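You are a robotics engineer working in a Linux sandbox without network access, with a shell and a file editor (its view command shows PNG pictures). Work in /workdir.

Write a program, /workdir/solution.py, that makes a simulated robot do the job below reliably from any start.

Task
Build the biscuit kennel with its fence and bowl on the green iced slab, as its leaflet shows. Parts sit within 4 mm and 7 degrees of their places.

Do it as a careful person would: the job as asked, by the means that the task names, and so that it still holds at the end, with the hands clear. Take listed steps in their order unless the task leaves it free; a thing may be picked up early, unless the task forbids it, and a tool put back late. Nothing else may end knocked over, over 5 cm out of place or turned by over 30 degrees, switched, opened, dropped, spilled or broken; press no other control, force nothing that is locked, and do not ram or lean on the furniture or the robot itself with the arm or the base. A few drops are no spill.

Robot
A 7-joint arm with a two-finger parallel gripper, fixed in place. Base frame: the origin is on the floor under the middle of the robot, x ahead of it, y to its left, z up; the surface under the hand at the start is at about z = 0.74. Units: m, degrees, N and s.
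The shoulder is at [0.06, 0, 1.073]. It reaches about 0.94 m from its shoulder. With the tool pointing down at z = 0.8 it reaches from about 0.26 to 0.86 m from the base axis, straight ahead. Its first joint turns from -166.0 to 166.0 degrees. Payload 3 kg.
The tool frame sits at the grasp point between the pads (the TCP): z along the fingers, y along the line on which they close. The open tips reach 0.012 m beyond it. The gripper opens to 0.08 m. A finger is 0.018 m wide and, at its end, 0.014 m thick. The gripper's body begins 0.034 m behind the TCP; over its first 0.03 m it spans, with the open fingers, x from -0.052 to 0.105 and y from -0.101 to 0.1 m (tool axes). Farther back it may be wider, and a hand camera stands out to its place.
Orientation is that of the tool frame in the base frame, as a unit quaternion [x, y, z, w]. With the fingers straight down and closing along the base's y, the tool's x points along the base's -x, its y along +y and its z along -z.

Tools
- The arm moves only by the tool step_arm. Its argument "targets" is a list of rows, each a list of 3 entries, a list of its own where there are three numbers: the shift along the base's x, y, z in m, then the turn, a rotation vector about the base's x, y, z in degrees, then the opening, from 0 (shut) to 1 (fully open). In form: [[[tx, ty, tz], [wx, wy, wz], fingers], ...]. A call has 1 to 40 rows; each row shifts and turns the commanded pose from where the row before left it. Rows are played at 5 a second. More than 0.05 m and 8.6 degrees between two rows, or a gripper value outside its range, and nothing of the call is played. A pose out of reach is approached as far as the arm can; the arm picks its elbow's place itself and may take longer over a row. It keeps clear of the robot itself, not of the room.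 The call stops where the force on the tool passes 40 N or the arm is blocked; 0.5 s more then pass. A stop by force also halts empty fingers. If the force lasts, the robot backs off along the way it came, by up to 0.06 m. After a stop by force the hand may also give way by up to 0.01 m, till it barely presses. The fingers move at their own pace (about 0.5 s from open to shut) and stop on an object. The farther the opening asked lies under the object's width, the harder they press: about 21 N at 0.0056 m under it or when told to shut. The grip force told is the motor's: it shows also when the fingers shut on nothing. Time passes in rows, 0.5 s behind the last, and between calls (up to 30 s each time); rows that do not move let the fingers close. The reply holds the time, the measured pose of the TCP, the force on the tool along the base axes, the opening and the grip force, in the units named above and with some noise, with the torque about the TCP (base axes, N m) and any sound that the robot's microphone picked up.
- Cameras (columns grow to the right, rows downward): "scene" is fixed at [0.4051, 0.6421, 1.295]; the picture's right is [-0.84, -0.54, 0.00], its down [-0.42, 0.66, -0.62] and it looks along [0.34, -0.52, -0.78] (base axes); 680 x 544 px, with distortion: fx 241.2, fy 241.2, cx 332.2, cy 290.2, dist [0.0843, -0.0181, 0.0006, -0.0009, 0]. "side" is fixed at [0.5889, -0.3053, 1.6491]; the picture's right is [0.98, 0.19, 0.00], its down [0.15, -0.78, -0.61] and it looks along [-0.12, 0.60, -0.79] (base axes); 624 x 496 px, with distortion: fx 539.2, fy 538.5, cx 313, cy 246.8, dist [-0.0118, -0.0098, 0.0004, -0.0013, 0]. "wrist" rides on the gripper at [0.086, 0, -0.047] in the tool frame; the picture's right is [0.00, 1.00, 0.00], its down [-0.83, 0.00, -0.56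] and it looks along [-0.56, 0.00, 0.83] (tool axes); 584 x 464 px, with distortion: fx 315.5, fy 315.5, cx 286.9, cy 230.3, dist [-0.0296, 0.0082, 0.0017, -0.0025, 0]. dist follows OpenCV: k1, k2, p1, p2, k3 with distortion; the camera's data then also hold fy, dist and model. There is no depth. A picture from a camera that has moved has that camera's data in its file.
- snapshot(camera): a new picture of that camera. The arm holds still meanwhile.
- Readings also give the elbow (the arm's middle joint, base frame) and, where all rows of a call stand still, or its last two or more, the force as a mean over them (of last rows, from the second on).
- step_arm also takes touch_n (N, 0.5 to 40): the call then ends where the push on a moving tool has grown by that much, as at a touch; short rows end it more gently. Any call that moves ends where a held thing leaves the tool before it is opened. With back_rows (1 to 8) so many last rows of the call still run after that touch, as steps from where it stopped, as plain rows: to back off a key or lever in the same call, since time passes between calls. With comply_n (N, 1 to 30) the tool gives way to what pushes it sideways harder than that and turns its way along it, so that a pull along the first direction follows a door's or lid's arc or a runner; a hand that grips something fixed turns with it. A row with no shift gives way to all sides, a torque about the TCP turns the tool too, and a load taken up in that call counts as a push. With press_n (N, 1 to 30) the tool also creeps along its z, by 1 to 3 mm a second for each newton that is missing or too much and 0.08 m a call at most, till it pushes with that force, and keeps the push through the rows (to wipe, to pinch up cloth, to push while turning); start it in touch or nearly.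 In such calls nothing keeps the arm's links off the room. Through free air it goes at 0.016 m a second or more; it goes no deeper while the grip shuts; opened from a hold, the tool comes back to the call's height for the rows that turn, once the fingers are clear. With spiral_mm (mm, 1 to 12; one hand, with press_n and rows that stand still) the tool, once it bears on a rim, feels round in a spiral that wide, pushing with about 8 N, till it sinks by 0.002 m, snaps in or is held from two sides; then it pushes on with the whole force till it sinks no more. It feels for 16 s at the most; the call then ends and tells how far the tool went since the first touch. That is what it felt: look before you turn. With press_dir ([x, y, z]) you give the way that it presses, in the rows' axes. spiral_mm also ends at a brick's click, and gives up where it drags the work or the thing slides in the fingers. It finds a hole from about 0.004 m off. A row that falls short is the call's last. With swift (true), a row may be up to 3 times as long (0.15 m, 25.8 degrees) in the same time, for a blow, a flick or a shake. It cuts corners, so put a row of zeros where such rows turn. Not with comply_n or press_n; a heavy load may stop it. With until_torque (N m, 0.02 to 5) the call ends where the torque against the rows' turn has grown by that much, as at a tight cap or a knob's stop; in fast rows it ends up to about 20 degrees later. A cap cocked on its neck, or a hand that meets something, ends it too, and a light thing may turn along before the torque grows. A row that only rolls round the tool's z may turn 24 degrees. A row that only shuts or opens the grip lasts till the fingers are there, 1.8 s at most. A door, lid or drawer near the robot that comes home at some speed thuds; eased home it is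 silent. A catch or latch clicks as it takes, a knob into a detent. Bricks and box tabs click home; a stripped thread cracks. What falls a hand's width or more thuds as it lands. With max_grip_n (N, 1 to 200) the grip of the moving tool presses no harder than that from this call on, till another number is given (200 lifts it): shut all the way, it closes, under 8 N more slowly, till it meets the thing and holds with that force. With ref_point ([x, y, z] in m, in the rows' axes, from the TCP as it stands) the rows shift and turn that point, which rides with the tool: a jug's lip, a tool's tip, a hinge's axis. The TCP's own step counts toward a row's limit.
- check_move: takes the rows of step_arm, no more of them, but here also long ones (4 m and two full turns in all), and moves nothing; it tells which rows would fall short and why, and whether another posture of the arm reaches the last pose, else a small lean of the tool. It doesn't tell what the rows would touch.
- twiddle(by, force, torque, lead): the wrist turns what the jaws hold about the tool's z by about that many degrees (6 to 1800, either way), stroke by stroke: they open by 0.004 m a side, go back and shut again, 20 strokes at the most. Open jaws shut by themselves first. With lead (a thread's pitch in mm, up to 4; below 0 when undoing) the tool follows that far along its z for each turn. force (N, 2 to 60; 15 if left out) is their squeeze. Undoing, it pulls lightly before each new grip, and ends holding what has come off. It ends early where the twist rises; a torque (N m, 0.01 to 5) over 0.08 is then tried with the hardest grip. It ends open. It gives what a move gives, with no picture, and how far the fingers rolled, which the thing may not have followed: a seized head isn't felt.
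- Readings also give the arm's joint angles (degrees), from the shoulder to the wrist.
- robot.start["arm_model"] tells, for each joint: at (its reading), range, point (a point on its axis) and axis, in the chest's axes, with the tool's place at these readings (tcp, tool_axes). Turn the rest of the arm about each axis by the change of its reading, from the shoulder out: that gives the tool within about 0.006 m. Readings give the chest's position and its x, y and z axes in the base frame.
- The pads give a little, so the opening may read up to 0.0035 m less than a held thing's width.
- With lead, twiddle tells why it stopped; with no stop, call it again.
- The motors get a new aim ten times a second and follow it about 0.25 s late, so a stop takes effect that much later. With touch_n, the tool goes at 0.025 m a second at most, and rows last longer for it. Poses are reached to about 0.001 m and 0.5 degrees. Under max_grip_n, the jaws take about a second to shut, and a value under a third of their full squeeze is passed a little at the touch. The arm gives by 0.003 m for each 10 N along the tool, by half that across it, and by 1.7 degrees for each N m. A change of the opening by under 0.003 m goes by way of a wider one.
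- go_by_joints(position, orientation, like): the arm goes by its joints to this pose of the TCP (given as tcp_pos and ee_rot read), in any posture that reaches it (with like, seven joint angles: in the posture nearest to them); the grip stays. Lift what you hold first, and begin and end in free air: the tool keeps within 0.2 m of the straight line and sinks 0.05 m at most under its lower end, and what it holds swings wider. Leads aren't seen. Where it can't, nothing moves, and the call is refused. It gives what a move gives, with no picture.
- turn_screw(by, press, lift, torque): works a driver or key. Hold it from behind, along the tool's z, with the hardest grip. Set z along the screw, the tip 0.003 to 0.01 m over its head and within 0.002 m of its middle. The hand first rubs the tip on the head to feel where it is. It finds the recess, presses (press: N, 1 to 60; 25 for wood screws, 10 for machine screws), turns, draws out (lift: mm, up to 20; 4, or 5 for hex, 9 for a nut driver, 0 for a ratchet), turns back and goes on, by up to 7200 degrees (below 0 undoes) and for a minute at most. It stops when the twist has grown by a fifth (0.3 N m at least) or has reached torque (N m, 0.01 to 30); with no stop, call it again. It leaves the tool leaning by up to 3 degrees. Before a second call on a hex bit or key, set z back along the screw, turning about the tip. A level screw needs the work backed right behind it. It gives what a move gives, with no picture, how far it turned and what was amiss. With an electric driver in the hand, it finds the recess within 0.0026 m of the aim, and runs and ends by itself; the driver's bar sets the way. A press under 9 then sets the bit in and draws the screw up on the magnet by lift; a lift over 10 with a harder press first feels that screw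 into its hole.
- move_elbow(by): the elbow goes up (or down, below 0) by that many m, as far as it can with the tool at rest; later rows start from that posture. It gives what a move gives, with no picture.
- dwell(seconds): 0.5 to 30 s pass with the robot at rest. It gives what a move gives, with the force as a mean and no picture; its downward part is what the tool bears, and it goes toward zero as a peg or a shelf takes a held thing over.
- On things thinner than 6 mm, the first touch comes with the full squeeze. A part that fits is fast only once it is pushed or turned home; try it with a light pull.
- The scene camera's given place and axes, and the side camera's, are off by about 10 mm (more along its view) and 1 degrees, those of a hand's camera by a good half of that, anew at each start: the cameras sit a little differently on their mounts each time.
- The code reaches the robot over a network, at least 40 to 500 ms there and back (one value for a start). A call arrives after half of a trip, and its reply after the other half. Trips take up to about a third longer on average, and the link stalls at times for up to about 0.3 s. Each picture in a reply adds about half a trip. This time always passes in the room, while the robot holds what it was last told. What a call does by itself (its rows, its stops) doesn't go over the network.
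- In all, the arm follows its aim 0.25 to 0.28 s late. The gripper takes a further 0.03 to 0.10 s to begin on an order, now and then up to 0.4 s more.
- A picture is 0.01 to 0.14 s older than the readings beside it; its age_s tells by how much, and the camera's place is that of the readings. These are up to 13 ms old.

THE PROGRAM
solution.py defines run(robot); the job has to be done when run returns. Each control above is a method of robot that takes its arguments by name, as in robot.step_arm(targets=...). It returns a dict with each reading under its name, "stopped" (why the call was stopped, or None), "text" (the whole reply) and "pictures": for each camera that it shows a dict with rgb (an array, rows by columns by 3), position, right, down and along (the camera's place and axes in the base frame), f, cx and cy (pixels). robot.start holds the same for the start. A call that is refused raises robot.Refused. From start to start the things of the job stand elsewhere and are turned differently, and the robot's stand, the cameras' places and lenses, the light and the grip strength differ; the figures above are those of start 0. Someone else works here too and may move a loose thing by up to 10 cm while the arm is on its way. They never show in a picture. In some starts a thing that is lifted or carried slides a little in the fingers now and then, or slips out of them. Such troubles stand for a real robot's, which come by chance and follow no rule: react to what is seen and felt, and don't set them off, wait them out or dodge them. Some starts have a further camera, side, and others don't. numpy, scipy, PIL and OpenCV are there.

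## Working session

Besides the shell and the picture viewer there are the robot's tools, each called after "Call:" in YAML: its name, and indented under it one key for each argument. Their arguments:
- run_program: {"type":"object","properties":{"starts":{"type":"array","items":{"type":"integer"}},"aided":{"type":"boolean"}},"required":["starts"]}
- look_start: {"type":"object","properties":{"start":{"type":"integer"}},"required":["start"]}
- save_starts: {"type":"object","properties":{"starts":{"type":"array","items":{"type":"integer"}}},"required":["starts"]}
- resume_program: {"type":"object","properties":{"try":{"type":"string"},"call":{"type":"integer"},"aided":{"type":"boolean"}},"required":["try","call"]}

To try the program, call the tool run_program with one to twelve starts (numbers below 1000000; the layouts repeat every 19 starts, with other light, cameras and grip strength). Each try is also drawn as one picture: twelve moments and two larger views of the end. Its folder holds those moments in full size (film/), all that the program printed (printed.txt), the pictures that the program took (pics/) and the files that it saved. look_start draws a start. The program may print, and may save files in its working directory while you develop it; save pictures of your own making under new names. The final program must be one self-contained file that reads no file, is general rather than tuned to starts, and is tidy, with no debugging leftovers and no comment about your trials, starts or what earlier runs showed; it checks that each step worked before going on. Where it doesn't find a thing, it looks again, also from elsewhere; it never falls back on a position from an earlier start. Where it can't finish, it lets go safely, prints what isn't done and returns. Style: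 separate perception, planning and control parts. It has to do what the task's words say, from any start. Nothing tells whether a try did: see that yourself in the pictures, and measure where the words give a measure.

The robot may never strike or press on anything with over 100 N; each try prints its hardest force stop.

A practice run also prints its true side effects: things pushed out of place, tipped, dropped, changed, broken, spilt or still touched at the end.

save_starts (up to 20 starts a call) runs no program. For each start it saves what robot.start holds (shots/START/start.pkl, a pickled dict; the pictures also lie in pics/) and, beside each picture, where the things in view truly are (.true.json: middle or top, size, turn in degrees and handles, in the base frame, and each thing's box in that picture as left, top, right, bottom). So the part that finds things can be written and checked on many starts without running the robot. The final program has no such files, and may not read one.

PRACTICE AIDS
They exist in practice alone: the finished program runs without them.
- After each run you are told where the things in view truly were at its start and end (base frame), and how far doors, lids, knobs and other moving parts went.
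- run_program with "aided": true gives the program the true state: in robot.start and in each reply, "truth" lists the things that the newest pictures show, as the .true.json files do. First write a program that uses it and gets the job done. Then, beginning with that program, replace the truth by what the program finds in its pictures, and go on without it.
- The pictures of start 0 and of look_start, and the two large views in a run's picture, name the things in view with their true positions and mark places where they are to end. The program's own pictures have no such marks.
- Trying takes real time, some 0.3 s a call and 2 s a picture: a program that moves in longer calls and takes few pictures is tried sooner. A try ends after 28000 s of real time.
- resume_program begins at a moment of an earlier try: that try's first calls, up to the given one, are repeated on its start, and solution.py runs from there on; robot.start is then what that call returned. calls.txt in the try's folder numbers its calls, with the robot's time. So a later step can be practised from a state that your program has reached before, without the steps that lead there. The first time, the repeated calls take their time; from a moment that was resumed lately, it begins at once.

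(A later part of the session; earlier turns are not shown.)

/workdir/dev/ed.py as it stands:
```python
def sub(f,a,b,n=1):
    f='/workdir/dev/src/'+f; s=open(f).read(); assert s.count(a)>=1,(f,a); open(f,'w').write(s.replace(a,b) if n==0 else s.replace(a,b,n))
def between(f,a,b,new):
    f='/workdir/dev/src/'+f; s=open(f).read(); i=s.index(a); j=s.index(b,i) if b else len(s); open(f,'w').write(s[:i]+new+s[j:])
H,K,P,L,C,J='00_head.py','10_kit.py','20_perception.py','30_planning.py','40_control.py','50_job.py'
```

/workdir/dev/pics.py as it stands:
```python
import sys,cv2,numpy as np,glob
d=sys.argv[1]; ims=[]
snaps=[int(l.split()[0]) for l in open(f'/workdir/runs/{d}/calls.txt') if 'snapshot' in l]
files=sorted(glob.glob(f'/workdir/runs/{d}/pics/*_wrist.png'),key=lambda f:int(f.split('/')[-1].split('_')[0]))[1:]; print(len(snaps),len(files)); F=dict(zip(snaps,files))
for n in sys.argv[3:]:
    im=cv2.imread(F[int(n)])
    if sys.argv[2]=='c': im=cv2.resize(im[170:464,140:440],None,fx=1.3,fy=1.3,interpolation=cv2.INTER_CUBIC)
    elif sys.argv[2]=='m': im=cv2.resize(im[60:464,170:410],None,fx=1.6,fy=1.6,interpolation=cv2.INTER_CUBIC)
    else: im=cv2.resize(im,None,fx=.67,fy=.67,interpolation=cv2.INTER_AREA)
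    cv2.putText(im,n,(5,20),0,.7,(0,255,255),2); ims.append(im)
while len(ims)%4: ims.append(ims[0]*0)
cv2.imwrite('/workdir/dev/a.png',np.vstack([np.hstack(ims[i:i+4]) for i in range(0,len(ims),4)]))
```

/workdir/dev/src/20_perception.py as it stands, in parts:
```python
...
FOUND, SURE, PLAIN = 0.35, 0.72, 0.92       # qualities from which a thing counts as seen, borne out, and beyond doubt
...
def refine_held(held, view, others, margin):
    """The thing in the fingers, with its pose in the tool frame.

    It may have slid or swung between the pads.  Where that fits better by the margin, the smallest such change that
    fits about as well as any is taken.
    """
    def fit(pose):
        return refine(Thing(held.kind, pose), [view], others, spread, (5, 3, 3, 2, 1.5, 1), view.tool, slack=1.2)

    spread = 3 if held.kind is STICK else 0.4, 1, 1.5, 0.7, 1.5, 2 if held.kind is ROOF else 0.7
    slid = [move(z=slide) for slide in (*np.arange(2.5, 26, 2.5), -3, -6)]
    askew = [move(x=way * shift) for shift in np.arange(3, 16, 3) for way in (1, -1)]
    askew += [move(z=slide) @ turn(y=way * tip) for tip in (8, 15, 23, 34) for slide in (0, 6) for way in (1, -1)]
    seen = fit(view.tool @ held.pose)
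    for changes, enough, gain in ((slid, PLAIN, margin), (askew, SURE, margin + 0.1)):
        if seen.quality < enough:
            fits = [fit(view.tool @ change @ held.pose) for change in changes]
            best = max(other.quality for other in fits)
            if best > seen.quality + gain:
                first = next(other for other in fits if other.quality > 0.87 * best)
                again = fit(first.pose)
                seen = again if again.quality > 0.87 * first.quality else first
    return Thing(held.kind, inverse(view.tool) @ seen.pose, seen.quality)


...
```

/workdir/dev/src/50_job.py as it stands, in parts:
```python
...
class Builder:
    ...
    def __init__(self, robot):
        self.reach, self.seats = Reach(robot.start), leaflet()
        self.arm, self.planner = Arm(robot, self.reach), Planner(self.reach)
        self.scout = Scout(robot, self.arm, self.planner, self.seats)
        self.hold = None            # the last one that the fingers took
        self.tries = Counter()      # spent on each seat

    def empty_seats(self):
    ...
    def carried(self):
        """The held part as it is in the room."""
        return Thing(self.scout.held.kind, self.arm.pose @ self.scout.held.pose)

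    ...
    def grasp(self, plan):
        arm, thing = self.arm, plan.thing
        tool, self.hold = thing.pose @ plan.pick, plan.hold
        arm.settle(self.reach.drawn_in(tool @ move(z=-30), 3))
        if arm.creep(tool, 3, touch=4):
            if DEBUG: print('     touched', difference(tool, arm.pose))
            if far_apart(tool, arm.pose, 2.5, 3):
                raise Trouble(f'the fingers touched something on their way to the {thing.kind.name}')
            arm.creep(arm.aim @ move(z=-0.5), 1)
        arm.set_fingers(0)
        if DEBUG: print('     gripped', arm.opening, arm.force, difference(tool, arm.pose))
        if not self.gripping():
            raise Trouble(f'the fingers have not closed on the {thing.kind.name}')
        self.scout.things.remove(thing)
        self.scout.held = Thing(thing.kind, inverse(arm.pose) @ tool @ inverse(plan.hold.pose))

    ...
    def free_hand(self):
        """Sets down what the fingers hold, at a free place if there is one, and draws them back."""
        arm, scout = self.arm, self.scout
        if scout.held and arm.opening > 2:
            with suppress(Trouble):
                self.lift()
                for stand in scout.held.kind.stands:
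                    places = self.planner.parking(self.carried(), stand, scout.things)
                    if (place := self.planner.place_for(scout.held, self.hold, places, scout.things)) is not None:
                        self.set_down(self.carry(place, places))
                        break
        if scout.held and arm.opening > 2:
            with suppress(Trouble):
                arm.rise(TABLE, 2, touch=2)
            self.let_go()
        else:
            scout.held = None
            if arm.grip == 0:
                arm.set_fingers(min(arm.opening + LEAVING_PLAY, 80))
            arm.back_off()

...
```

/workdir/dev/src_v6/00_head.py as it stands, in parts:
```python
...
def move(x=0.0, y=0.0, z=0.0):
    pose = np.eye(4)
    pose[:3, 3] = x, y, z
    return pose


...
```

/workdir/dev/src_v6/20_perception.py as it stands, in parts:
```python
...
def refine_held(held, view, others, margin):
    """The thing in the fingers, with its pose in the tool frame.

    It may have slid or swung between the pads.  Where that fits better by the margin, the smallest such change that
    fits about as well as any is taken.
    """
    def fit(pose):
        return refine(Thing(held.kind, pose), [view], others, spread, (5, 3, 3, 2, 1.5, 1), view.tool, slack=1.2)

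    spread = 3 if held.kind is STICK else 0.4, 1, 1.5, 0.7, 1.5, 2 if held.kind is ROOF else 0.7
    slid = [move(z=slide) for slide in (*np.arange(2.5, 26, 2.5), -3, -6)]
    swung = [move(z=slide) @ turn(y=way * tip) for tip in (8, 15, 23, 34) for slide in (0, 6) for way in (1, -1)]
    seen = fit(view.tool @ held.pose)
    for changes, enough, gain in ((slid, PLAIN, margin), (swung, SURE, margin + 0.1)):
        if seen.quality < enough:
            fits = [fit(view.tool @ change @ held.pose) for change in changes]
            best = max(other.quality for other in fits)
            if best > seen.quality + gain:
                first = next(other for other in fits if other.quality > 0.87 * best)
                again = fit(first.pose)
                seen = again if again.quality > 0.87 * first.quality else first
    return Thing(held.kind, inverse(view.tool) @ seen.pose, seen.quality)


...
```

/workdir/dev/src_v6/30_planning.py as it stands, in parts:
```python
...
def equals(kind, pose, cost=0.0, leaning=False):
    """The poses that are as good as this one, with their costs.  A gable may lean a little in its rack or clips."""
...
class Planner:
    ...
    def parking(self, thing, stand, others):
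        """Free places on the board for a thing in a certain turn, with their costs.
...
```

```bash
cd /workdir/dev; python - <<'EOF'
from ed import *
sub(P,"""    askew = [move(x=way * shift) for shift in np.arange(3, 16, 3) for way in (1, -1)]
    askew += [move(z=slide)""","""    swung = [move(z=slide)""")
sub(P,"(askew, SURE, margin + 0.1)","(swung, SURE, margin + 0.1)")
sub(J,"""        self.hold = None            # the last one that the fingers took
""","""        self.hold = None            # the last one that the fingers took
        self.origin = None          # the pose that the part had then
""")
sub(J,"tool, self.hold = thing.pose @ plan.pick, plan.hold","tool, self.hold, self.origin = thing.pose @ plan.pick, plan.hold, thing.pose")
sub(J,"""Sets down what the fingers hold, at a free place if there is one, and draws them back.""","""Sets down what the fingers hold, at a free place, its old place or else right here, and draws them back.""")
sub(J,"""                for stand in scout.held.kind.stands:
                    places = self.planner.parking(self.carried(), stand, scout.things)
""","""                free = (self.planner.parking(self.carried(), stand, scout.things) for stand in scout.held.kind.stands)
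                for places in itertools.chain(free, [equals(scout.held.kind, self.origin)]):
""")
EOF
awk 'length>120 && !/DEBUG/' src/*.py; awk -F'[][]' '$2>=163 && $2<=262' ../runs/024_start226/log.txt | cut -c1-190; grep -B12 -A4 "Setback" ../runs/024_start230/log.txt | cut -c1-150 | tail -9; grep -A9 "stick to seat" ../runs/024_start235/log.txt | cut -c1-150
```

```text
[163] Setback: stopped in row 8: the held thing left the tool; the commanded pose is now the measured one.
[174]    review 0 ['post [-315.3  -69.8    0. ] yaw -0.1 tilt 0.0 q 0.66', 'roof [216.   85.5  -0.8] yaw 179.0 tilt 0.0 q 0.40']
[174] left wall: side wall to seat cost 1.2 from [-269.9 -112.5   31. ] w 8 h 180 lean 7 post [209.  23. -73.] h 90 lean 0 post [38. 57. -1.]
[176]      examine side wall [-270.  -108.9    0.2] yaw 179.8 tilt 6.6 q 0.87 [0.1 0.5]
[178]      examine side wall [-269.8 -109.     0.5] yaw 179.7 tilt 6.7 q 1.08 [0.4 0.3]
[182]      gripped 7.0 [-0.6 -0.2 -0.1] [-0.4 -0.8  0.   0.3  0.  -0.1]
[185]      held [ 0.6  0.8 -0.  -0.   0.5 -0.1] 1.21
[188]      touch (0, 0) 0.6 [ 0.2  0.3  0.6 -0.   0.1 -0.1] [-0.8  0.1  0.2]
[192]      examine side wall [-90.   59.6  18.2] yaw 89.8 tilt 0.0 q 1.06 [0.4 0.2]
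[194]      examine side wall [-89.8  60.3  17.7] yaw 89.8 tilt 0.0 q 0.80 [0.4 0.2]
[194]    seated [0.4 0.2]
[194] left roof: roof to seat cost 6.4 from [216.   85.5  11.2] w 18 h 89 lean 24 post [  9.  36. -27.] h 98 lean 42 post [109.  30.  10.]
[196]      examine roof [214.9  84.4   0.2] yaw 179.9 tilt 0.0 q 1.24 [1.9 0.9]
[198]    SLAB MOVED [ 0.3 -1.2 -0.   0.   0.   0.2] 0.8446113351376279 1.0531844474415597
[198]      examine roof [214.8  84.1   0.1] yaw 179.7 tilt 0.0 q 1.02 [2.4 0.9]
[204]      gripped 15.299999999999999 [ 0.6 -0.3  0.9] [ 0.7 -0.6  0.6 -0.   0.   0.1]
[208]      held [ 0.1 -0.2  1.3  0.1  0.1 -0.1] 0.88
[211]      touch (0, 0) -0.9 [-0.2  0.3 -0.9 -0.  -0.1  0.3] [-0.3  0.3  1.3]
[215]    SLAB MOVED [-1.9 -0.  -0.   0.  -0.  -0.4] 0.390848464667594 0.6369504972167567
[215]      examine roof [-78.5  59.4  97.7] yaw -0.0 tilt 34.9 q 1.17 [0.8 0.2]
[217]      examine roof [-78.4  59.7  97.5] yaw 0.2 tilt 34.6 q 1.12 [0.8 0.5]
[217]    seated [0.8 0.5]
[217] right roof: roof PARK roof [135.  -90.   -0.2] yaw 90.0 tilt 0.0 q 1.00 cost 12.3 from [336.7  62.1  12.4] w 18 h -131 lean 39 post [   6.   18. -160.] h -165 lean 39 post [ 188.   17.
[220]      examine roof [335.7  60.7   0.1] yaw 123.4 tilt 0.0 q 1.22 [1.7 0.2]
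[222]      examine roof [335.6  61.3  -0.4] yaw 123.4 tilt 0.0 q 1.26 [1.5 0.2]
[226]      gripped 16.0 [0.2 0.1 0.5] [ 1.   0.7  0.7 -0.   0.1  0. ]
[230]      held [-0.6  0.5  3.2  0.1 -1.4  0.9] 0.91
[239]      examine roof [133.1 -89.9  -0.3] yaw 90.5 tilt 0.0 q 1.27 [1.9 0.5]
[241]      examine roof [133.  -89.9  -0.2] yaw 90.5 tilt 0.0 q 1.28 [2.  0.5]
[241] right roof: roof to seat cost 3.9 from [133.  -89.9  11.8] w 18 h 91 lean 8 post [113.  48. -20.] h 180 lean 27 post [  18.   74. -103.]
[243]    SLAB MOVED [ 1.5  1.7 -0.   0.  -0.   0.2] 0.24711276339173346 0.8982767566251276
[243]      examine roof [131.9 -91.3   0.2] yaw 90.3 tilt 0.0 q 1.26 [1.1 0. ]
[245]      examine roof [131.9 -91.4   0.2] yaw 90.3 tilt 0.0 q 1.29 [1.1 0. ]
[250]      gripped 15.8 [ 0.4 -0.3 -0.6] [ 0.5 -0.7  0.8 -0.1  0.2  0.2]
[253]    SLAB MOVED [ 1.  -0.3  0.  -0.   0.  -0.1] 0.3307511083569426 0.7101695205724474
[253]      held [-0.3 -0.1  3.8  0.  -0.2  0. ] 0.63
[256]      touch (0, 0) -3.4 [-0.7  0.8 -3.4  0.1 -0.1  0.3] [-1.6 -0.1  1.7]
[260]      examine roof [-21.1  61.1  97.7] yaw -179.7 tilt 35.3 q 1.15 [1.3 0.4]
[262]      examine roof [-21.2  61.   97.7] yaw -179.8 tilt 35.3 q 1.10 [1.2 0.4]
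[262]    seated [1.2 0.4]
[262] ridge stick: ridge stick to seat cost 2.3 from [269.1 -25.3  13.2] w 12 h -180 lean 0 post [  22.   57. -119.] h 90 lean 0 post [37. 63. -4.]
[255] post 3: post to seat cost 2.7 from [-244.4 -136.7   25.2] w 14 h 124 lean 0 post [247.  25. -14.] h 135 lean 0 post [ 92.  46. -59.]
[258]      examine post [-244.2 -136.6    0.1] yaw 78.8 tilt 0.0 q 1.04 [0.2 0. ]
[260]      examine post [-243.9 -136.7   -0.2] yaw 79.0 tilt 0.0 q 1.19 [0.6 0. ]
[263]      gripped 12.5 [ 1.  -0.6  0.4] [-0.6 -0.1  0.5  0.1  0.1  0.3]
[266] Setback: stopped in row 9: the held thing left the tool; the commanded pose is now the measured one.
[278]    review 0 []
[278] post 4: post to seat cost 3.3 from [-363.6 -180.3   16.5] w 14 h -180 lean 8 post [245.  19. -61.] h 135 lean 8 post [ 29.  53. -60.]
[280]      examine post [-363.4 -180.6   -8.2] yaw 0.3 tilt 0.0 q 1.35 [0.5 0. ]
[282]      examine post [-364.2 -180.1   -9.1] yaw 0.1 tilt 0.0 q 1.39 [0.8 0. ]
[226] ridge stick: ridge stick to seat cost 2.2 from [269.4 -25.6  13.7] w 12 h -0 lean 0 post [50. 50. 51.] h 90 lean 0 post [122.  49. -13.]
[230]      examine ridge stick [269.9 -25.5  13.5] yaw -0.3 tilt 90.0 q 0.95 [0.6 0.2]
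[232]      examine ridge stick [272.5 -25.8  12.8] yaw 179.9 tilt 90.0 q 0.84 [3.3 0.1]
[238]      gripped 10.4 [-0.2  0.2 -0.4] [-0.1  0.2  0.7  0.2 -0.2 -0.2]
[241]      held [ 2.4  0.2 -0.3 -0.  -0.6  0.1] 1.32
[245]      touch (0, 0) -1.0 [-0.6 -0.5 -1.  -0.1  0.   0.2] [-0.1  0.5  0.2]
[249]      examine ridge stick [-50.8  58.8 124.4] yaw 89.8 tilt 90.0 q 2.06 [1.4 0.2]
[251]    SLAB MOVED [-1.1  0.  -0.  -0.  -0.   0. ] 0.74890629077156 0.962023339624468
[251]      examine ridge stick [-49.8  58.8 124.3] yaw -90.3 tilt 90.0 q 1.70 [1.2 0.3]
[251]    seated [1.2 0.3]
```

```bash
cd /workdir/dev; python pics.py 024_start235 f $(grep snapshot ../runs/024_start235/calls.txt | tail -4 | cut -d' ' -f1)
```

```text
120 120
```

View /workdir/dev/a.png

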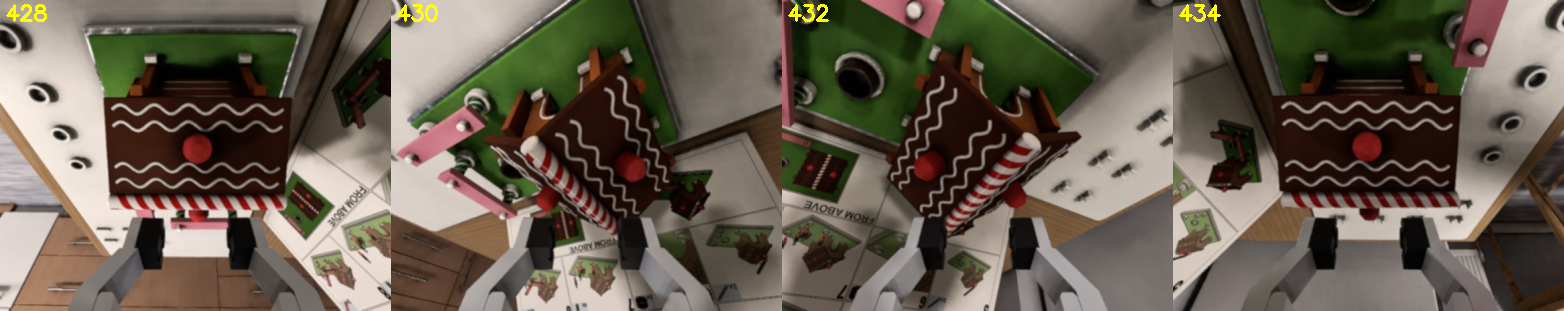

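```bash
cd /workdir/dev; cat t50.py; ls hard | wc -l; F=(hard/*.pkl); n=${#F[@]}; (timeout 570 python t50.py "${F[@]:0:n/2}" > /tmp/a.txt 2>&1 & timeout 570 python t50.py "${F[@]:n/2}" > /tmp/b.txt 2>&1; wait); cut -c1-200 /tmp/a.txt /tmp/b.txt | grep "MISS\|FALSE\|\["; echo OLD; cut -c1-200 t50_a.txt t50_b.txt | grep "MISS\|FALSE\|\["
```

```text
from lib import *
import lib
# planner on made-up drops
def sim(s,k,thing_at,verbose=False):
    R=Reach(start_of(s)); R.board=board_of(s); P=Planner(R); loose=layout(s); seats=leaflet(); things=list(loose)
    for seat in seats[:k+1]:
        c=sorted([t for t in things if t.kind is seat.kind and not any(q.takes(t) for q in seats)],key=lambda t:t.off(seat.pose)[0])
        if not c: return None
        things.remove(c[0]); src=c[0]
        if seat is not seats[k]: things.append(Thing(seat.kind,seat.pose))
    t=thing_at(src,seats[k],things)
    if t is None: return None
    things.append(t); moves=[]; at=t.middle.round(); up=t.pose[2,:3].round(1); hh=bearing(t.pose[:3,2] if t.kind.round else t.pose[:3,0]); t0=time.time()
    last=max(i for i,q in enumerate(seats) if q.kind is t.kind)
    for n in range(int(os.environ.get('N',24))):
        empty=[q for q in seats if not any(map(q.takes,things))]
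        if not empty or seats.index(empty[0])>last: break
        if not spare_parts(empty[0],seats,things) or any(q.takes(t) for q in seats): break
        pl=P.next_transfer(empty[0],seats,things)
        if pl is None: moves.append('NONE'); break
        if isinstance(pl,Drag): moves.append('DRAG'); pl.thing.pose=pl.path[-1]; continue
        P.drags=0
        pl.thing.pose=move(z=-pl.seat.drop if pl.seat else 0)@pl.place
        if pl.seat: pl.thing.pose=pl.seat.pose
        elif pl.thing.kind in (RAIL,BOWL,ROOF) and 0.2<pl.place[2,2]<0.87: pl.thing.pose=lying(pl.thing.kind,UPRIGHT,*pl.thing.middle[:2],bearing(pl.place[:3,0]))[0].pose
        if os.environ.get('V'): print('    ',pl.thing.kind.name,pl.thing.middle.round(),pl.thing.pose[:3,2].round(1),[(round(split_turn(T)[0]),round(length(split_turn(T)[1]))) for T in (pl.place@pl.hold.pose,)],pl.hold.width,flush=True)
        moves.append(('*' if pl.thing is t else '')+pl.thing.kind.name.split()[-1]+('>S' if pl.seat else '>p')+f'{pl.cost:.0f}')
    else: moves.append('LOOP')
    print(s,seats[k].name,at,up,'h%.0f'%hh,' '.join(moves),f'{time.time()-t0:.0f}s',flush=True)
def lying(kind,rest,x,y,h):
    p=move(x,y,0)@turn(z=h)@rest@move(*-kind.middle); c=apply(p,kind.corners); g=ground(*c[:,:2].T)
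    return Thing(kind,move(z=g.max()-c[:,2].min())@p),g.min()==g.max()
def random_drop(rng,onslab):
    def f(src,seat,things):
        ob=Obstacles(things)
        for _ in range(300):
            u=rng.uniform(0.2,1.1); xy=src.middle[:2]*(1-u)+seat.pose[:2,3]*u+rng.normal(size=2)*45
            if onslab and off_slab(*xy)>40: continue
            rests=seat.kind.rests[:1] if seat.kind in (ROOF,STICK) else seat.kind.rests[1:]+seat.kind.rests[:1]*(seat.kind in (BOWL,RAIL))*2
            t,flat=lying(seat.kind,rests[rng.integers(len(rests))],*xy,rng.uniform(0,360))
            if flat and xy[1]>-190 and ob.gap(Thing(t.kind,move(z=2.5)@t.pose))>1: return t
    return f
if __name__=='__main__':
    if sys.argv[1]=='x':
        sim(81%19,11,lambda *a:lying(POST,ON_SIDE,88,29,30)[0])
        sim(81%19,11,lambda *a:lying(POST,ON_SIDE,75,20,120)[0])
        sim(86%19,6,lambda *a:lying(STICK,ON_SIDE,24,50,90)[0])
        c=pickle.load(open('cases/015_start86_0277.pkl','rb')); f=Stocktaking([view_of(e,c[0]) for e in c],leaflet()).take(scene_of(c[0])[2:])
        sim(86%19,6,lambda *a:[t for t in f if t.kind is STICK][0])
    elif sys.argv[1].endswith('.pkl'):
        for f in sys.argv[1:]:
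            s,k,pose=pickle.load(open(f,'rb')); print(f[5:-4],end=' '); sim(s,k,lambda src,seat,th:Thing(seat.kind,pose))
    else:
        rng=np.random.default_rng(int(sys.argv[1]))
        for i in range(int(sys.argv[2])): sim(int(rng.integers(19)),int(rng.integers(14)),random_drop(rng,True))
42
1_10 5 post 1 [-43. -16.  25.] [-1.  0.  0.] h-7 bowl>p5 stick>p5 roof>p6 roof>p6 wall>p3 wall>p2 gable>p3 *post>p69 gable>S1 wall>S1 wall>S1 roof>S4 roof>S4 stick>S3 bowl>S4 post>S4 post>S3 post>S3 *
1_12 17 post 3 [-167.   44.    7.] [-1.  0.  0.] h122 post>S3 DRAG *post>p18 *post>p10 *post>S5 11s
1_14 16 post 3 [-41.  60.  25.] [-1.  0.  0.] h108 post>p3 post>p4 bowl>p5 stick>p5 roof>p6 roof>p6 wall>p2 wall>p2 gable>p2 wall>p1 *post>p69 gable>S1 wall>S1 wall>S1 roof>S4 roof>S4 stick>S3 bowl>S4
1_15 15 post 3 [-56.  -7.  25.] [-1.  0.  0.] h-83 post>p3 post>p5 bowl>p5 stick>p5 roof>p6 roof>p6 wall>p2 wall>p2 gable>p2 *post>p18 gable>S1 wall>S1 wall>S1 roof>S4 roof>S4 stick>S3 bowl>S4 post>S4
1_17 1 ridge stick [-58.  33.  24.] [-1.  0.  0.] h95 roof>p5 roof>p6 wall>p2 wall>p2 gable>p2 *stick>p8 gable>S1 wall>S1 wall>S1 roof>S4 roof>S4 *stick>S3 44s
1_25 0 post 4 [ 22. -57.   7.] [-1.  0.  0.] h-35 post>p3 post>p3 *post>p17 post>S3 post>S3 *post>S10 30s
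1_33 5 post 1 [-65.  45.  25.] [-1.  0.  0.] h118 bowl>p5 stick>p5 roof>p6 roof>p6 wall>p3 wall>p2 gable>p3 gable>p3 *post>p69 gable>S1 gable>S1 wall>S1 wall>S1 roof>S4 roof>S4 stick>S3 bowl>S4 post>S
1_84 11 front rail [ 46. -62.  11.] [0. 1. 0.] h164 DRAG *rail>p8 *rail>p11 *rail>S4 10s
1_87 16 post 3 [73. 22. 25.] [-1.  0.  0.] h-71 DRAG *post>p18 *post>S9 12s
1_90 0 post 2 [87. 23. 25.] [-1.  0.  0.] h113 DRAG *post>p17 post>S3 *post>S10 13s
2_14 17 front rail [ 40. -60.   4.] [0. 0. 1.] h176 DRAG *rail>S7 1s
2_17 10 bowl [ 74. 114.  34.] [-1.  0.  0.] h27 DRAG *bowl>p12 *bowl>p5 *bowl>S5 15s
2_24 16 side rail [153. 100.   4.] [0. 0. 1.] h-96 rail>S2 DRAG *rail>S6 2s
2_4 6 post 2 [ 69. -55.   7.] [-1.  0.  0.] h34 post>S3 post>S3 DRAG *post>p17 *post>S10 14s
2_49 1 front rail [47. 25. 22.] [0. 0. 1.] h136 DRAG *rail>S6 2s
2_59 11 post 3 [71. 45. 25.] [-1.  0.  0.] h14 DRAG *post>p16 *post>S9 13s
2_6 7 post 4 [-51.  66.  25.] [-1.  0.  0.] h169 post>p3 post>p3 post>p4 bowl>p5 stick>p5 roof>p6 roof>p6 wall>p3 wall>p2 gable>p3 DRAG *post>p25 gable>S1 wall>S1 wall>S1 roof>S4 roof>S4 stick>S3 bowl
2_62 6 side rail [150.   7.  11.] [0. 1. 0.] h90 rail>S2 DRAG *rail>p7 *rail>S8 5s
2_66 7 post 1 [-92. -59.   7.] [-1.  0.  0.] h-35 post>S4 post>S3 post>S3 DRAG *post>p10 *post>S3 8s
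2_78 0 post 3 [-14. -69.   7.] [-1.  0.  0.] h-138 post>S3 DRAG *post>p16 *post>S9 16s
2_85 0 post 4 [-17.  -5.  25.] [-1.  0.  0.] h-7 post>p3 post>p3 post>p5 bowl>p5 stick>p5 roof>p6 roof>p6 wall>p2 wall>p2 DRAG DRAG *post>p10 wall>S1 wall>S1 roof>S4 roof>S4 stick>S3 bowl>S4 post>S4 p
2_86 18 post 3 [-71. -10.  25.] [-1.  0.  0.] h163 post>p3 post>p4 bowl>p5 stick>p5 roof>p7 roof>p7 wall>p2 wall>p2 gable>p2 *post>p68 gable>S1 wall>S1 wall>S1 roof>S4 roof>S5 stick>S3 bowl>S4 post>S4
2_87 3 post 3 [35. 33. 25.] [-1.  0.  0.] h-38 DRAG *post>p18 *post>S9 14s
2_91 12 side rail [166.  42.   4.] [0. 0. 1.] h96 rail>S2 DRAG *rail>S7 2s
2_93 2 post 2 [ 17. -63.   7.] [-1.  0.  0.] h-10 post>S3 post>S4 DRAG *post>S13 6s
2_94 2 front rail [133. -52.  11.] [0. 1. 0.] h44 DRAG *rail>p9 *rail>S4 4s
2_98 17 bowl [ 39. 122.  27.] [0. 0. 1.] h0 stick>p5 roof>p6 roof>p6 wall>p2 wall>p3 gable>p3 *bowl>p17 gable>S1 wall>S1 wall>S1 roof>S4 roof>S4 stick>S3 *bowl>S9 38s
stick122 8 ridge stick [93. 36. 24.] [-1.  0.  0.] h90 DRAG *stick>S5 11s
OLD
1_58 4 post 1 [45. 26. 25.] [-1.  0.  0.] h-130 DRAG DRAG *post>p16 post>S4 post>S3 post>S3 *post>p10 *post>S4 LOOP 69s
1_41 16 post 3 [45. 13. 25.] [-1.  0.  0.] h129 DRAG *post>p23 *post>S10 28s
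1_8 17 post 2 [27. 51. 25.] [-1.  0.  0.] h-89 DRAG DRAG DRAG *post>S10 41s
2_59 11 post 3 [71. 45. 25.] [-1.  0.  0.] h14 DRAG *post>p19 *post>S10 30s
2_87 3 post 3 [35. 33. 25.] [-1.  0.  0.] h-38 DRAG DRAG *post>p20 *post>S10 39s
1_7 11 ridge stick [32. 64. 24.] [-1.  0.  0.] h-93 DRAG *stick>S6 23s
1_52 10 side rail [ 69. 105.  29.] [0. 1. 0.] h-34 DRAG DRAG *rail>p71 *rail>S6 34s
1_67 9 post 2 [ 81. -49.   7.] [-1.  0.  0.] h19 post>S3 post>S3 DRAG *post>p16 *post>S11 35s
1_47 18 side rail [160.  17.   4.] [0. 0. 1.] h-84 rail>S2 DRAG *rail>S8 5s
2_17 10 bowl [ 74. 114.  34.] [-1.  0.  0.] h27 DRAG DRAG *bowl>p14 *bowl>p8 *bowl>S5 65s
2_49 1 front rail [47. 25. 22.] [0. 0. 1.] h136 DRAG *rail>S6 6s
2_78 0 post 3 [-14. -69.   7.] [-1.  0.  0.] h-138 post>S3 DRAG *post>p18 *post>S10 37s
1_25 0 post 4 [ 22. -57.   7.] [-1.  0.  0.] h-35 post>p3 post>p3 *post>p18 post>S3 post>S3 *post>S10 70s
2_98 17 bowl [ 39. 122.  27.] [0. 0. 1.] h0 stick>p5 roof>p7 roof>p13 wall>p3 wall>p4 gable>p3 *bowl>p18 gable>S1 LOOP 116s
2_4 6 post 2 [ 69. -55.   7.] [-1.  0.  0.] h34 post>S3 post>S3 DRAG *post>p17 *post>S10 37s
1_10 5 post 1 [-43. -16.  25.] [-1.  0.  0.] h-7 bowl>p5 stick>p6 roof>p7 roof>p14 wall>p2 wall>p3 gable>p3 *post>p69 LOOP 133s
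2_62 6 side rail [150.   7.  11.] [0. 1. 0.] h90 rail>S2 DRAG *rail>p67 DRAG *rail>S8 33s
```

```bash
cd /workdir/dev; ls; wc -l src/*; diff -r src src_v6; ls ../runs | tail -5
```

```text
a.png
b.png
ba.py
base.py
build.sh
cal_008_21.pkl
cal_008_23.pkl
cal_008_26.pkl
cal_008_27.pkl
cal_008_28.pkl
cal_008_29.pkl
cal_008_30.pkl
cal_008_31.pkl
cal_008_33.pkl
cal_008_35.pkl
cal_008_36.pkl
cal_008_37.pkl
cal_009_38.pkl
cal_010_39.pkl
cal_010_40.pkl
cal_010_42.pkl
cal_010_43.pkl
cal_010_45.pkl
cal_010_46.pkl
cal_010_48.pkl
cal_010_49.pkl
cal_021_start205.pkl
cal_021_start208.pkl
cal_021_start210.pkl
cases
chk.py
cl.py
clean_021.py
collect.py
dbg.py
dims.py
drops.txt
e1.py
e10.py
e11.py
e12.py
e13.py
e2.py
e3.py
e4.py
e5.py
e6.py
e7.py
e8.py
e9.py
ed.py
eng.py
geo.py
hard
he0.npy
held22.pkl
held23.pkl
held9.pkl
inj.txt
lib.py
lint.py
mont.py
ov.py
p.out
pics.py
post.pkl
probe.py
q1.py
src
src_v1
src_v2
src_v3
src_v4
src_v5
src_v6
strip.py
sum.sh
t1.py
t10.py
t11.py
t12.py
t13.py
t14.py
t15.py
t16.py
t17.py
t18.py
t19.py
t2.py
t20.py
t21.py
t22.py
t23.py
t24.py
t25.py
t26.py
t27.py
t28.py
t29.py
t3.py
t30.py
t31.py
t32.py
t33.py
t34.py
t35.py
t36.py
t37.py
t38.py
t39.py
t4.py
t40.py
t41.py
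t42.py
t43.py
t44.py
t45.py
t45_a.txt
t45_after.txt
t45_b.txt
t45_before.txt
t46.py
t47.py
t48.py
t49.py
t5.py
t50.py
t50_a.txt
t50_b.txt
t51.py
t52.py
t53.py
t54.py
t55.py
t56.py
t57.py
t58.py
t58_a.txt
t58_b.txt
t59.py
t59_a.txt
t59_b.txt
t5_all.txt
t5_new.txt
t6.py
t60.py
t61.py
t62.py
t62.txt
t63.py
t64.py
t65.py
t66.py
t67.py
t68.py
t68_new.txt
t68_old.txt
t69.py
t7.py
t70.py
t71.py
t72.py
t73.py
t74.py
t75.py
t76.py
t77.py
t78.py
t79.py
t8.py
t80.py
t9.py
x1.py
   140 src/00_head.py
   230 src/10_kit.py
   669 src/20_perception.py
   607 src/30_planning.py
   119 src/40_control.py
   402 src/50_job.py
  2167 total
diff -r src/20_perception.py src_v6/20_perception.py
461,462c461,462
<         for kind in GABLES if thing.kind in GABLES else (thing.kind,):
<             thing.quality = max(thing.quality, judge(Thing(kind, thing.pose), views, others))
---
>         if thing.kind in GABLES:
>             thing.quality = max(judge(Thing(kind, thing.pose), views, others) for kind in GABLES)
551,562d550
< 
< 
< def refine_resting(thing, views, others, spread):
<     """The thing as close views show it.  Unless it is borne out where it was, places around it are tried too."""
<     def fit(shift):
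<         return settled(refine(Thing(thing.kind, move(*shift) @ thing.pose), views, others, spread))
< 
<     seen = fit((0, 0, 0))
<     if seen.quality > SURE and length(seen.middle - thing.middle) < 4:
<         return seen
<     best = max(map(fit, lathe([(7, 0), (14, 0)], 8)), key=lambda other: other.quality)
<     return best if best.quality > max(SURE, seen.quality + 0.2) else seen
diff -r src/50_job.py src_v6/50_job.py
135c135
<             seen = refine_resting(thing, views, others, spread)
---
>             seen = settled(refine(thing, views, others, spread))
159d158
<         self.origin = None          # the pose that the part had then
191c190
<         tool, self.hold, self.origin = thing.pose @ plan.pick, plan.hold, thing.pose
---
>         tool, self.hold = thing.pose @ plan.pick, plan.hold
304c303
<         """Sets down what the fingers hold, at a free place, its old place or else right here, and draws them back."""
---
>         """Sets down what the fingers hold, at a free place if there is one, and draws them back."""
309,310c308,309
<                 free = (self.planner.parking(self.carried(), stand, scout.things) for stand in scout.held.kind.stands)
<                 for places in itertools.chain(free, [equals(scout.held.kind, self.origin)]):
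---
>                 for stand in scout.held.kind.stands:
>                     places = self.planner.parking(self.carried(), stand, scout.things)
024_start231
024_start232
024_start233
024_start234
024_start235
```

```bash
cd /workdir/dev; cat src/00_head.py src/10_kit.py
```

```text
"""Builds the biscuit kennel, its bowl and its fence on the iced slab.

Lengths are in mm and angles in degrees, except in the calls to the robot.  Poses are 4 x 4 matrices.  Most work is
done in the board frame: the origin lies on the baking board under its middle, x runs along the board toward the
fence, y toward the leaflet and z up.  The file has five parts: geometry, the kit, perception, planning and control,
followed by the job itself.
"""
import itertools
from collections import Counter
from contextlib import suppress
from dataclasses import dataclass, field, replace
from functools import cache, cached_property

import cv2
import numpy as np
from scipy.spatial import ConvexHull
from scipy.spatial.transform import Rotation


class Trouble(Exception):
    """A step has not gone as planned."""


# ======================================================================================================================
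# Geometry
# ======================================================================================================================

def move(x=0.0, y=0.0, z=0.0):
    pose = np.eye(4)
    pose[:3, 3] = x, y, z
    return pose


def turn(x=0.0, y=0.0, z=0.0):
    """The pose that turns by this rotation vector."""
    pose = np.eye(4)
    pose[:3, :3] = cv2.Rodrigues(np.radians([x, y, z]).astype(float))[0]
    return pose


def frame(axes, place):
    pose = move(*place)
    pose[:3, :3] = Rotation.from_matrix(axes).as_matrix()
    return pose


def inverse(pose):
    out = np.eye(4)
    out[:3, :3] = pose[:3, :3].T
    out[:3, 3] = -pose[:3, :3].T @ pose[:3, 3]
    return out


def apply(pose, points):
    return np.asarray(points, float) @ pose[:3, :3].T + pose[:3, 3]


def twist(six):
    return move(*six[:3]) @ turn(*six[3:])


def rotation_vector(axes):
    return Rotation.from_matrix(axes).as_rotvec(degrees=True)


def difference(start, end):
    """Shift and rotation vector from one pose to another, in the axes that both are given in."""
    return np.r_[end[:3, 3] - start[:3, 3], rotation_vector(end[:3, :3] @ start[:3, :3].T)]


def far_apart(one, other, distance, angle):
    change = difference(one, other)
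    return length(change[:3]) > distance or length(change[3:]) > angle


def length(vector):
    return float(np.linalg.norm(vector))


def unit(vector):
    return np.asarray(vector, float) / max(length(vector), 1e-12)


def bearing(vector):
    return float(np.degrees(np.arctan2(vector[1], vector[0])))


def angle_between(a, b):
    return float(np.degrees(np.arccos(np.clip(unit(a) @ unit(b), -1, 1))))


def swing(start, end):
    """The smallest turn that takes one direction into another."""
    return turn(*unit(np.cross(start, end)) * angle_between(start, end))


def about(point, motion):
    """The motion, made about a point instead of the origin."""
    return move(*point) @ motion @ move(*-np.asarray(point))


def wrap(angle):
    return (angle + 180) % 360 - 180


def box(x0, x1, y0, y1, z0, z1):
    return np.array(list(itertools.product((x0, x1), (y0, y1), (z0, z1))), float)


def prism(outline, half):
    """A convex outline in the xz plane, drawn out along y."""
    return np.array([(x, y, z) for x, z in outline for y in (-half, half)], float)


def lathe(profile, sides=32):
    """A convex (radius, height) profile, turned about z."""
    around = np.arange(sides) * 2 * np.pi / sides
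    return np.array([(r * np.cos(a), r * np.sin(a), z) for r, z in profile for a in around])


def mirrored(outline):
    return [(-x, z) for x, z in outline]


def lattice(low, high, spacing):
    """Evenly spread points in a box, its faces included."""
    axes = [np.linspace(a, b, int(np.ceil((b - a) / spacing)) + 1) for a, b in zip(low, high)]
    return np.stack(np.meshgrid(*axes, indexing='ij'), axis=-1).reshape(-1, len(axes))


def some(points, count):
    return points[np.random.default_rng(0).permutation(len(points))[:count]]


def without(things, thing):
    return [other for other in things if other is not thing]


def ramp(value, zero, one):
    return np.clip((value - zero) / (one - zero), 0, 1)


# ======================================================================================================================
# The kit: shapes of the parts, of the slab and of the hand, and where the leaflet puts each part
# ======================================================================================================================

TABLE = -9.0                        # height of the table top
LAWN = 18.0                         # height of the slab's green icing
LAWN_MIDDLE, LAWN_SIZE = (0, 55), (260, 175)
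TRAY, RIM = 12.0, 5.0               # height of the tray under the icing, and how far it stands out
KENNEL = move(-50, 60, LAWN)
SLOPE = 35.0                        # of the roof
SOCKETS = (32, -13), (112, -13), (112, 35), (112, 115)
BOWL_RING = 64, 73
DOWN = np.diag([-1.0, 1.0, -1.0, 1.0])      # the tool pointing down, its camera looking along x


class Solid:
    """A convex piece of one colour.  Pieces of one group merge into a single outline."""

    def __init__(self, corners, colour='white', group=0):
        self.corners, self.colour, self.group = corners, colour, group
        self.planes = np.unique(ConvexHull(corners).equations.round(4), axis=0)
        self.middle = corners.mean(axis=0)
        self.radius = np.linalg.norm(corners - self.middle, axis=1).max()

    def distance(self, points):
        """How far outside the points are, at least; below zero inside."""
        return (points @ self.planes[:, :3].T + self.planes[:, 3]).max(axis=1)

    def surface(self, spacing):
        points = lattice(self.corners.min(axis=0), self.corners.max(axis=0), spacing)
        heights = points @ self.planes[:, :3].T + self.planes[:, 3]
        points = points - heights.max(axis=1, keepdims=True) * self.planes[heights.argmax(axis=1), :3]
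        return points[(abs(heights.max(axis=1)) < spacing / 2) & (self.distance(points) < 0.3)]


@dataclass(eq=False)
class Kind:
    """A kind of thing.  The colour of its first solid is the one that it is known by."""
    name: str
    solids: list
    round: bool = False                                 # about its z axis
    flips: list = field(default_factory=list)           # other poses in which it looks and fits the same
    rests: list = field(default_factory=list)           # turns in which it comes to rest, the usual one first
    stands: list = field(default_factory=list)          # turns to set it down in, the handiest first
    entry: float = 0.0                                  # height over its seat at which it is clear of its neighbours
    rim: float = 3.0                                    # one that seems to stop lower than this is in its seat
    topples: bool = False                               # from its second stand it falls upright by itself
    snug: bool = True                                   # it is pushed into its seat, and not just laid there

    def __post_init__(self):
        self.colour = self.solids[0].colour
        self.corners = np.vstack([solid.corners for solid in self.solids])
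        self.low, self.high = self.corners.min(axis=0), self.corners.max(axis=0)
        self.middle, self.radius = (self.low + self.high) / 2, length(self.high - self.low) / 2

    def distance(self, points, colour=None):
        return np.min([s.distance(points) for s in self.solids if colour in (None, s.colour)], axis=0)

    @cached_property
    def trim(self):
        """Its pieces of other colours, or else a speck."""
        return Kind(self.name, [s for s in self.solids if s.colour != self.colour] or [Solid(box(*(0, 0.01) * 3))])

    @cached_property
    def cloud(self):
        """Points that cover its surface."""
        return np.vstack([self.corners] + [solid.surface(4) for solid in self.solids])

    @cached_property
    def core(self):
        """Points inside its coloured body."""
        points = lattice(self.low + 1.5, self.high - 1.5, 2.5)
        return some(points[self.distance(points, self.colour) < -1], 120)

    @cached_property
    def halo(self):
        """Points a little way outside it."""
        points = lattice(self.low - 9, self.high + 9, 3)
        return some(points[abs(self.distance(points) - 7) < 2], 160)


@dataclass(eq=False)
class Thing:
    kind: Kind
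    pose: np.ndarray
    quality: float = 1.0            # how well the pictures bear the pose out, from 0 to 1

    @property
    def middle(self):
        return apply(self.pose, self.kind.middle)

    def distance(self, points):
        return self.kind.distance(apply(inverse(self.pose), points))

    def off(self, place):
        """How far it is from a place, and by what angle."""
        turns = [(inverse(place @ flip) @ self.pose)[:3, :3] for flip in [UPRIGHT] + self.kind.flips]
        angles = [angle_between(axes[:, 2], (0, 0, 1)) if self.kind.round else length(rotation_vector(axes))
                  for axes in turns]
        return length(self.middle - apply(place, self.kind.middle)), min(angles)


def biscuit(outlines):
    """An upright biscuit from the convex pieces of its outline, each given for one side of its middle."""
    return [Solid(prism(side, 3.8), 'biscuit') for piece in outlines for side in (piece, mirrored(piece))]


def gable(arch):
    """A gable whose lower edge follows the arch from its middle to the slot for the side wall."""
    def top(x):
        return x, 99.8 - x * np.tan(np.radians(SLOPE))
    middle = [[a, b, top(b[0]), top(a[0])] for a, b in zip(arch, arch[1:]) if a[0] < b[0]]
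    foot = [(35.2, 0.2), (44.8, 0.2), (44.8, 27.8), (35.2, 27.8)]
    leg = [(44.8, 0.2), (57.7, 0.2), top(57.7), top(44.8)]
    lip = [(51.8, 53.8), (57.2, 50.0), (66.4, 63.1), (61.0, 66.9)]
    return biscuit(middle + [foot, leg, lip])


def side_wall():
    return biscuit([[(0, 0.2), (33.2, 0.2), (35.2, 2.2), (35.2, 61.8), (0, 61.8)],
                    [(35.2, 29), (44.8, 29), (44.8, 61.8), (35.2, 61.8)],
                    [(44.8, 2.2), (46.8, 0.2), (57.7, 0.2), (57.7, 61.8), (44.8, 61.8)]])


def slab():
    (x, y), (long, wide) = LAWN_MIDDLE, LAWN_SIZE
    layers = [box(-long / 2 + inset, long / 2 - inset, -wide / 2 + inset, wide / 2 - inset, -depth, -depth)
              for inset, depth in ((2, 0.2), (0.3, 2), (0.3, 5.5))]
    solids = [Solid(np.vstack(layers) + (x, y, LAWN), 'lawn')]
    icing = [lathe([(12, 0), (12, 11)]) + (*place, LAWN) for place in SOCKETS]
    icing.append(lathe([(21, 0), (21, 6)]) + (*BOWL_RING, LAWN))
    jaw = [(0, 0), (6, 0), (6, 9), (1.6, 9), (0, 6.8)]
    for row, side in itertools.product((-40, 40), (0, 180)):
        place = KENNEL @ move(y=row) @ turn(z=side)
        icing.append(apply(place @ move(x=58.8), prism(jaw, 4.9)))
        icing += [apply(place @ move(x=26.5) @ turn(z=way) @ move(x=4.8), prism(jaw, 6.3)) for way in (-90, 90)]
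    return solids + [Solid(corners, group=1) for corners in icing]


def board():
    """The baking board with the tray of the slab and the low holders that the parts come in."""
    (x, y), (long, wide) = LAWN_MIDDLE, np.divide(LAWN_SIZE, 2) + RIM
    pieces = [box(-397, 397, -165, 165, TABLE, 0), box(x - long, x + long, y - wide, y + wide, 0, TRAY)]
    pieces += [lathe([(12, 0), (12, 7)], 12) + (x, -111, 0) for x in (-125, -70, -15, 40)]
    pieces += [box(-7, 7, 4.6, 11, 0, 10) * (1, side, 1) + (x, y, 0)
               for x in (-297, -243) for y in (-110, -35, 40, 115) for side in (-1, 1)]
    pieces += [box(-4, 4, -12, 12, 0, 12) + (x, -25, 0) for x in (230, 310)]
    pieces += [box(-4, 4, -15, 15, 0, 7) + (x, y, 0) for x in (243, 297) for y in (-135, -80)]
    return [Solid(corners) for corners in pieces]


ABOUT = turn(z=180)
UPRIGHT, ON_SIDE, ON_FACE, OVERTURNED = np.eye(4), turn(y=90), turn(x=90), turn(x=180)
PLATE = dict(flips=[ABOUT], rests=[UPRIGHT, ON_FACE])
GABLE = dict(stands=[UPRIGHT, turn(y=-82.1), ON_FACE], entry=14, rim=5, **PLATE)
ARCH = [(0, 51), (8.5, 48.7), (14.7, 42.5), (17, 34), (17, 0.2), (35.2, 0.2)]

CLOSED_GABLE = Kind('closed gable', gable([(0, 0.2), (35.2, 0.2)]), **GABLE)
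DOORWAY_GABLE = Kind('doorway gable', gable(ARCH), **GABLE)
GABLES = CLOSED_GABLE, DOORWAY_GABLE
WALL = Kind('side wall', side_wall(), stands=[UPRIGHT, ON_SIDE, ON_FACE], entry=82, rim=12, **PLATE)
ROOF = Kind('roof', [Solid(box(-32.8, 32.8, -61.8, 61.8, 0.2, 6), 'cocoa'),
                     Solid(lathe([(8.9, 6), (8.9, 19), (4.3, 23.8)]), 'red', group=1)],
            flips=[ABOUT], rests=[UPRIGHT, turn(y=150)], stands=[UPRIGHT, turn(x=80), turn(y=150)], entry=18,
            topples=True, snug=False)
STICK = Kind('ridge stick', [Solid(lathe([(5.9, -58), (5.9, 58)]), 'red'),
                             Solid(lathe([(5.9, 58), (5.9, 61.8)])), Solid(lathe([(5.9, -58), (5.9, -61.8)]))],
             round=True, flips=[OVERTURNED], rests=[ON_SIDE], stands=[ON_SIDE], entry=14, snug=False)
BOWL = Kind('bowl', [Solid(lathe([(14.8, 0.2), (15.8, 1.2), (15.8, 17), (14.8, 18)]), 'carob')],
            round=True, rests=[UPRIGHT, ON_SIDE], stands=[UPRIGHT, turn(y=35), ON_SIDE], entry=14, rim=3.8,
            topples=True)
POST = Kind('post', [Solid(lathe([(6.9, 4), (6.9, 29)]), 'mint'),
                     Solid(lathe([(5.3, 0.1), (6.9, 2), (6.9, 4)])), Solid(lathe([(6.9, 29), (6.9, 33.6)])),
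                     Solid(lathe([(3.9, 33.6), (3.9, 47.8), (2.2, 50)]))],
            round=True, rests=[UPRIGHT, ON_SIDE], stands=[UPRIGHT, ON_SIDE], entry=22, rim=6.5)
RAIL = Kind('rail', [Solid(box(-53.8, 53.8, -10.8, 10.8, -3.8, 3.8), 'pink')],
            flips=[ABOUT, OVERTURNED, ABOUT @ OVERTURNED], rests=[UPRIGHT, ON_FACE], stands=[UPRIGHT, turn(x=64)],
            entry=22, rim=5, topples=True)

SLAB = Thing(Kind('slab', slab()), np.eye(4))
BARE_SLAB = Kind('slab', SLAB.kind.solids[:1])
BOARD = Thing(Kind('board', board()), np.eye(4))
FINGER = Kind('finger', [Solid(box(-10, 10, 0, 14.5, -8, 12.5)),
                         Solid(np.vstack([box(-10, 10, 3, 15, -1, 0), box(-12, 12, 8, 29, -60, -22)]))])


def fingers(tool, opening):
    return [Thing(FINGER, tool @ side @ move(y=opening / 2)) for side in (UPRIGHT, ABOUT)]


def off_slab(x, y):
    """How far these places are from the slab, seen from above; below zero on it."""
    return np.maximum(abs(x - LAWN_MIDDLE[0]) - LAWN_SIZE[0] / 2, abs(y - LAWN_MIDDLE[1]) - LAWN_SIZE[1] / 2)


def ground(x, y):
    """The height of what lies under these places: slab, tray, board or table."""
    off = off_slab(x, y)
    return np.select([off <= 0, off <= RIM, (abs(x) <= 397) & (abs(y) <= 165)], [LAWN, TRAY, 0.0], TABLE)


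@dataclass(eq=False)
class Seat:
    name: str
    kind: Kind
    pose: np.ndarray
    drop: float = 0.0               # the part is let go this much higher, where the fingers have no room

    def takes(self, thing):
        """Whether the thing sits here, with a margin for the error of measuring it."""
        distance, angle = thing.off(self.pose)
        return thing.kind is self.kind and distance < 3 and angle < 5


def leaflet():
    """The places of all parts, in the leaflet's order."""
    ridge = KENNEL @ move(z=100)
    return [Seat('back gable', CLOSED_GABLE, KENNEL @ move(y=40)),
            Seat('front gable', DOORWAY_GABLE, KENNEL @ move(y=-40)),
            Seat('right wall', WALL, KENNEL @ move(x=40) @ turn(z=90)),
            Seat('left wall', WALL, KENNEL @ move(x=-40) @ turn(z=90)),
            Seat('left roof', ROOF, ridge @ turn(y=-SLOPE) @ move(x=-34.6)),
            Seat('right roof', ROOF, ridge @ turn(y=SLOPE) @ move(x=34.6)),
            Seat('ridge stick', STICK, ridge @ move(z=6.3) @ turn(z=90) @ ON_SIDE, drop=4),
            Seat('bowl', BOWL, move(*BOWL_RING, LAWN)),
            *(Seat(f'post {n + 1}', POST, move(*place, LAWN)) for n, place in enumerate(SOCKETS)),
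            Seat('side rail', RAIL, move(112, 75, LAWN + 38) @ turn(z=90)),
            Seat('front rail', RAIL, move(72, -13, LAWN + 38))]
```

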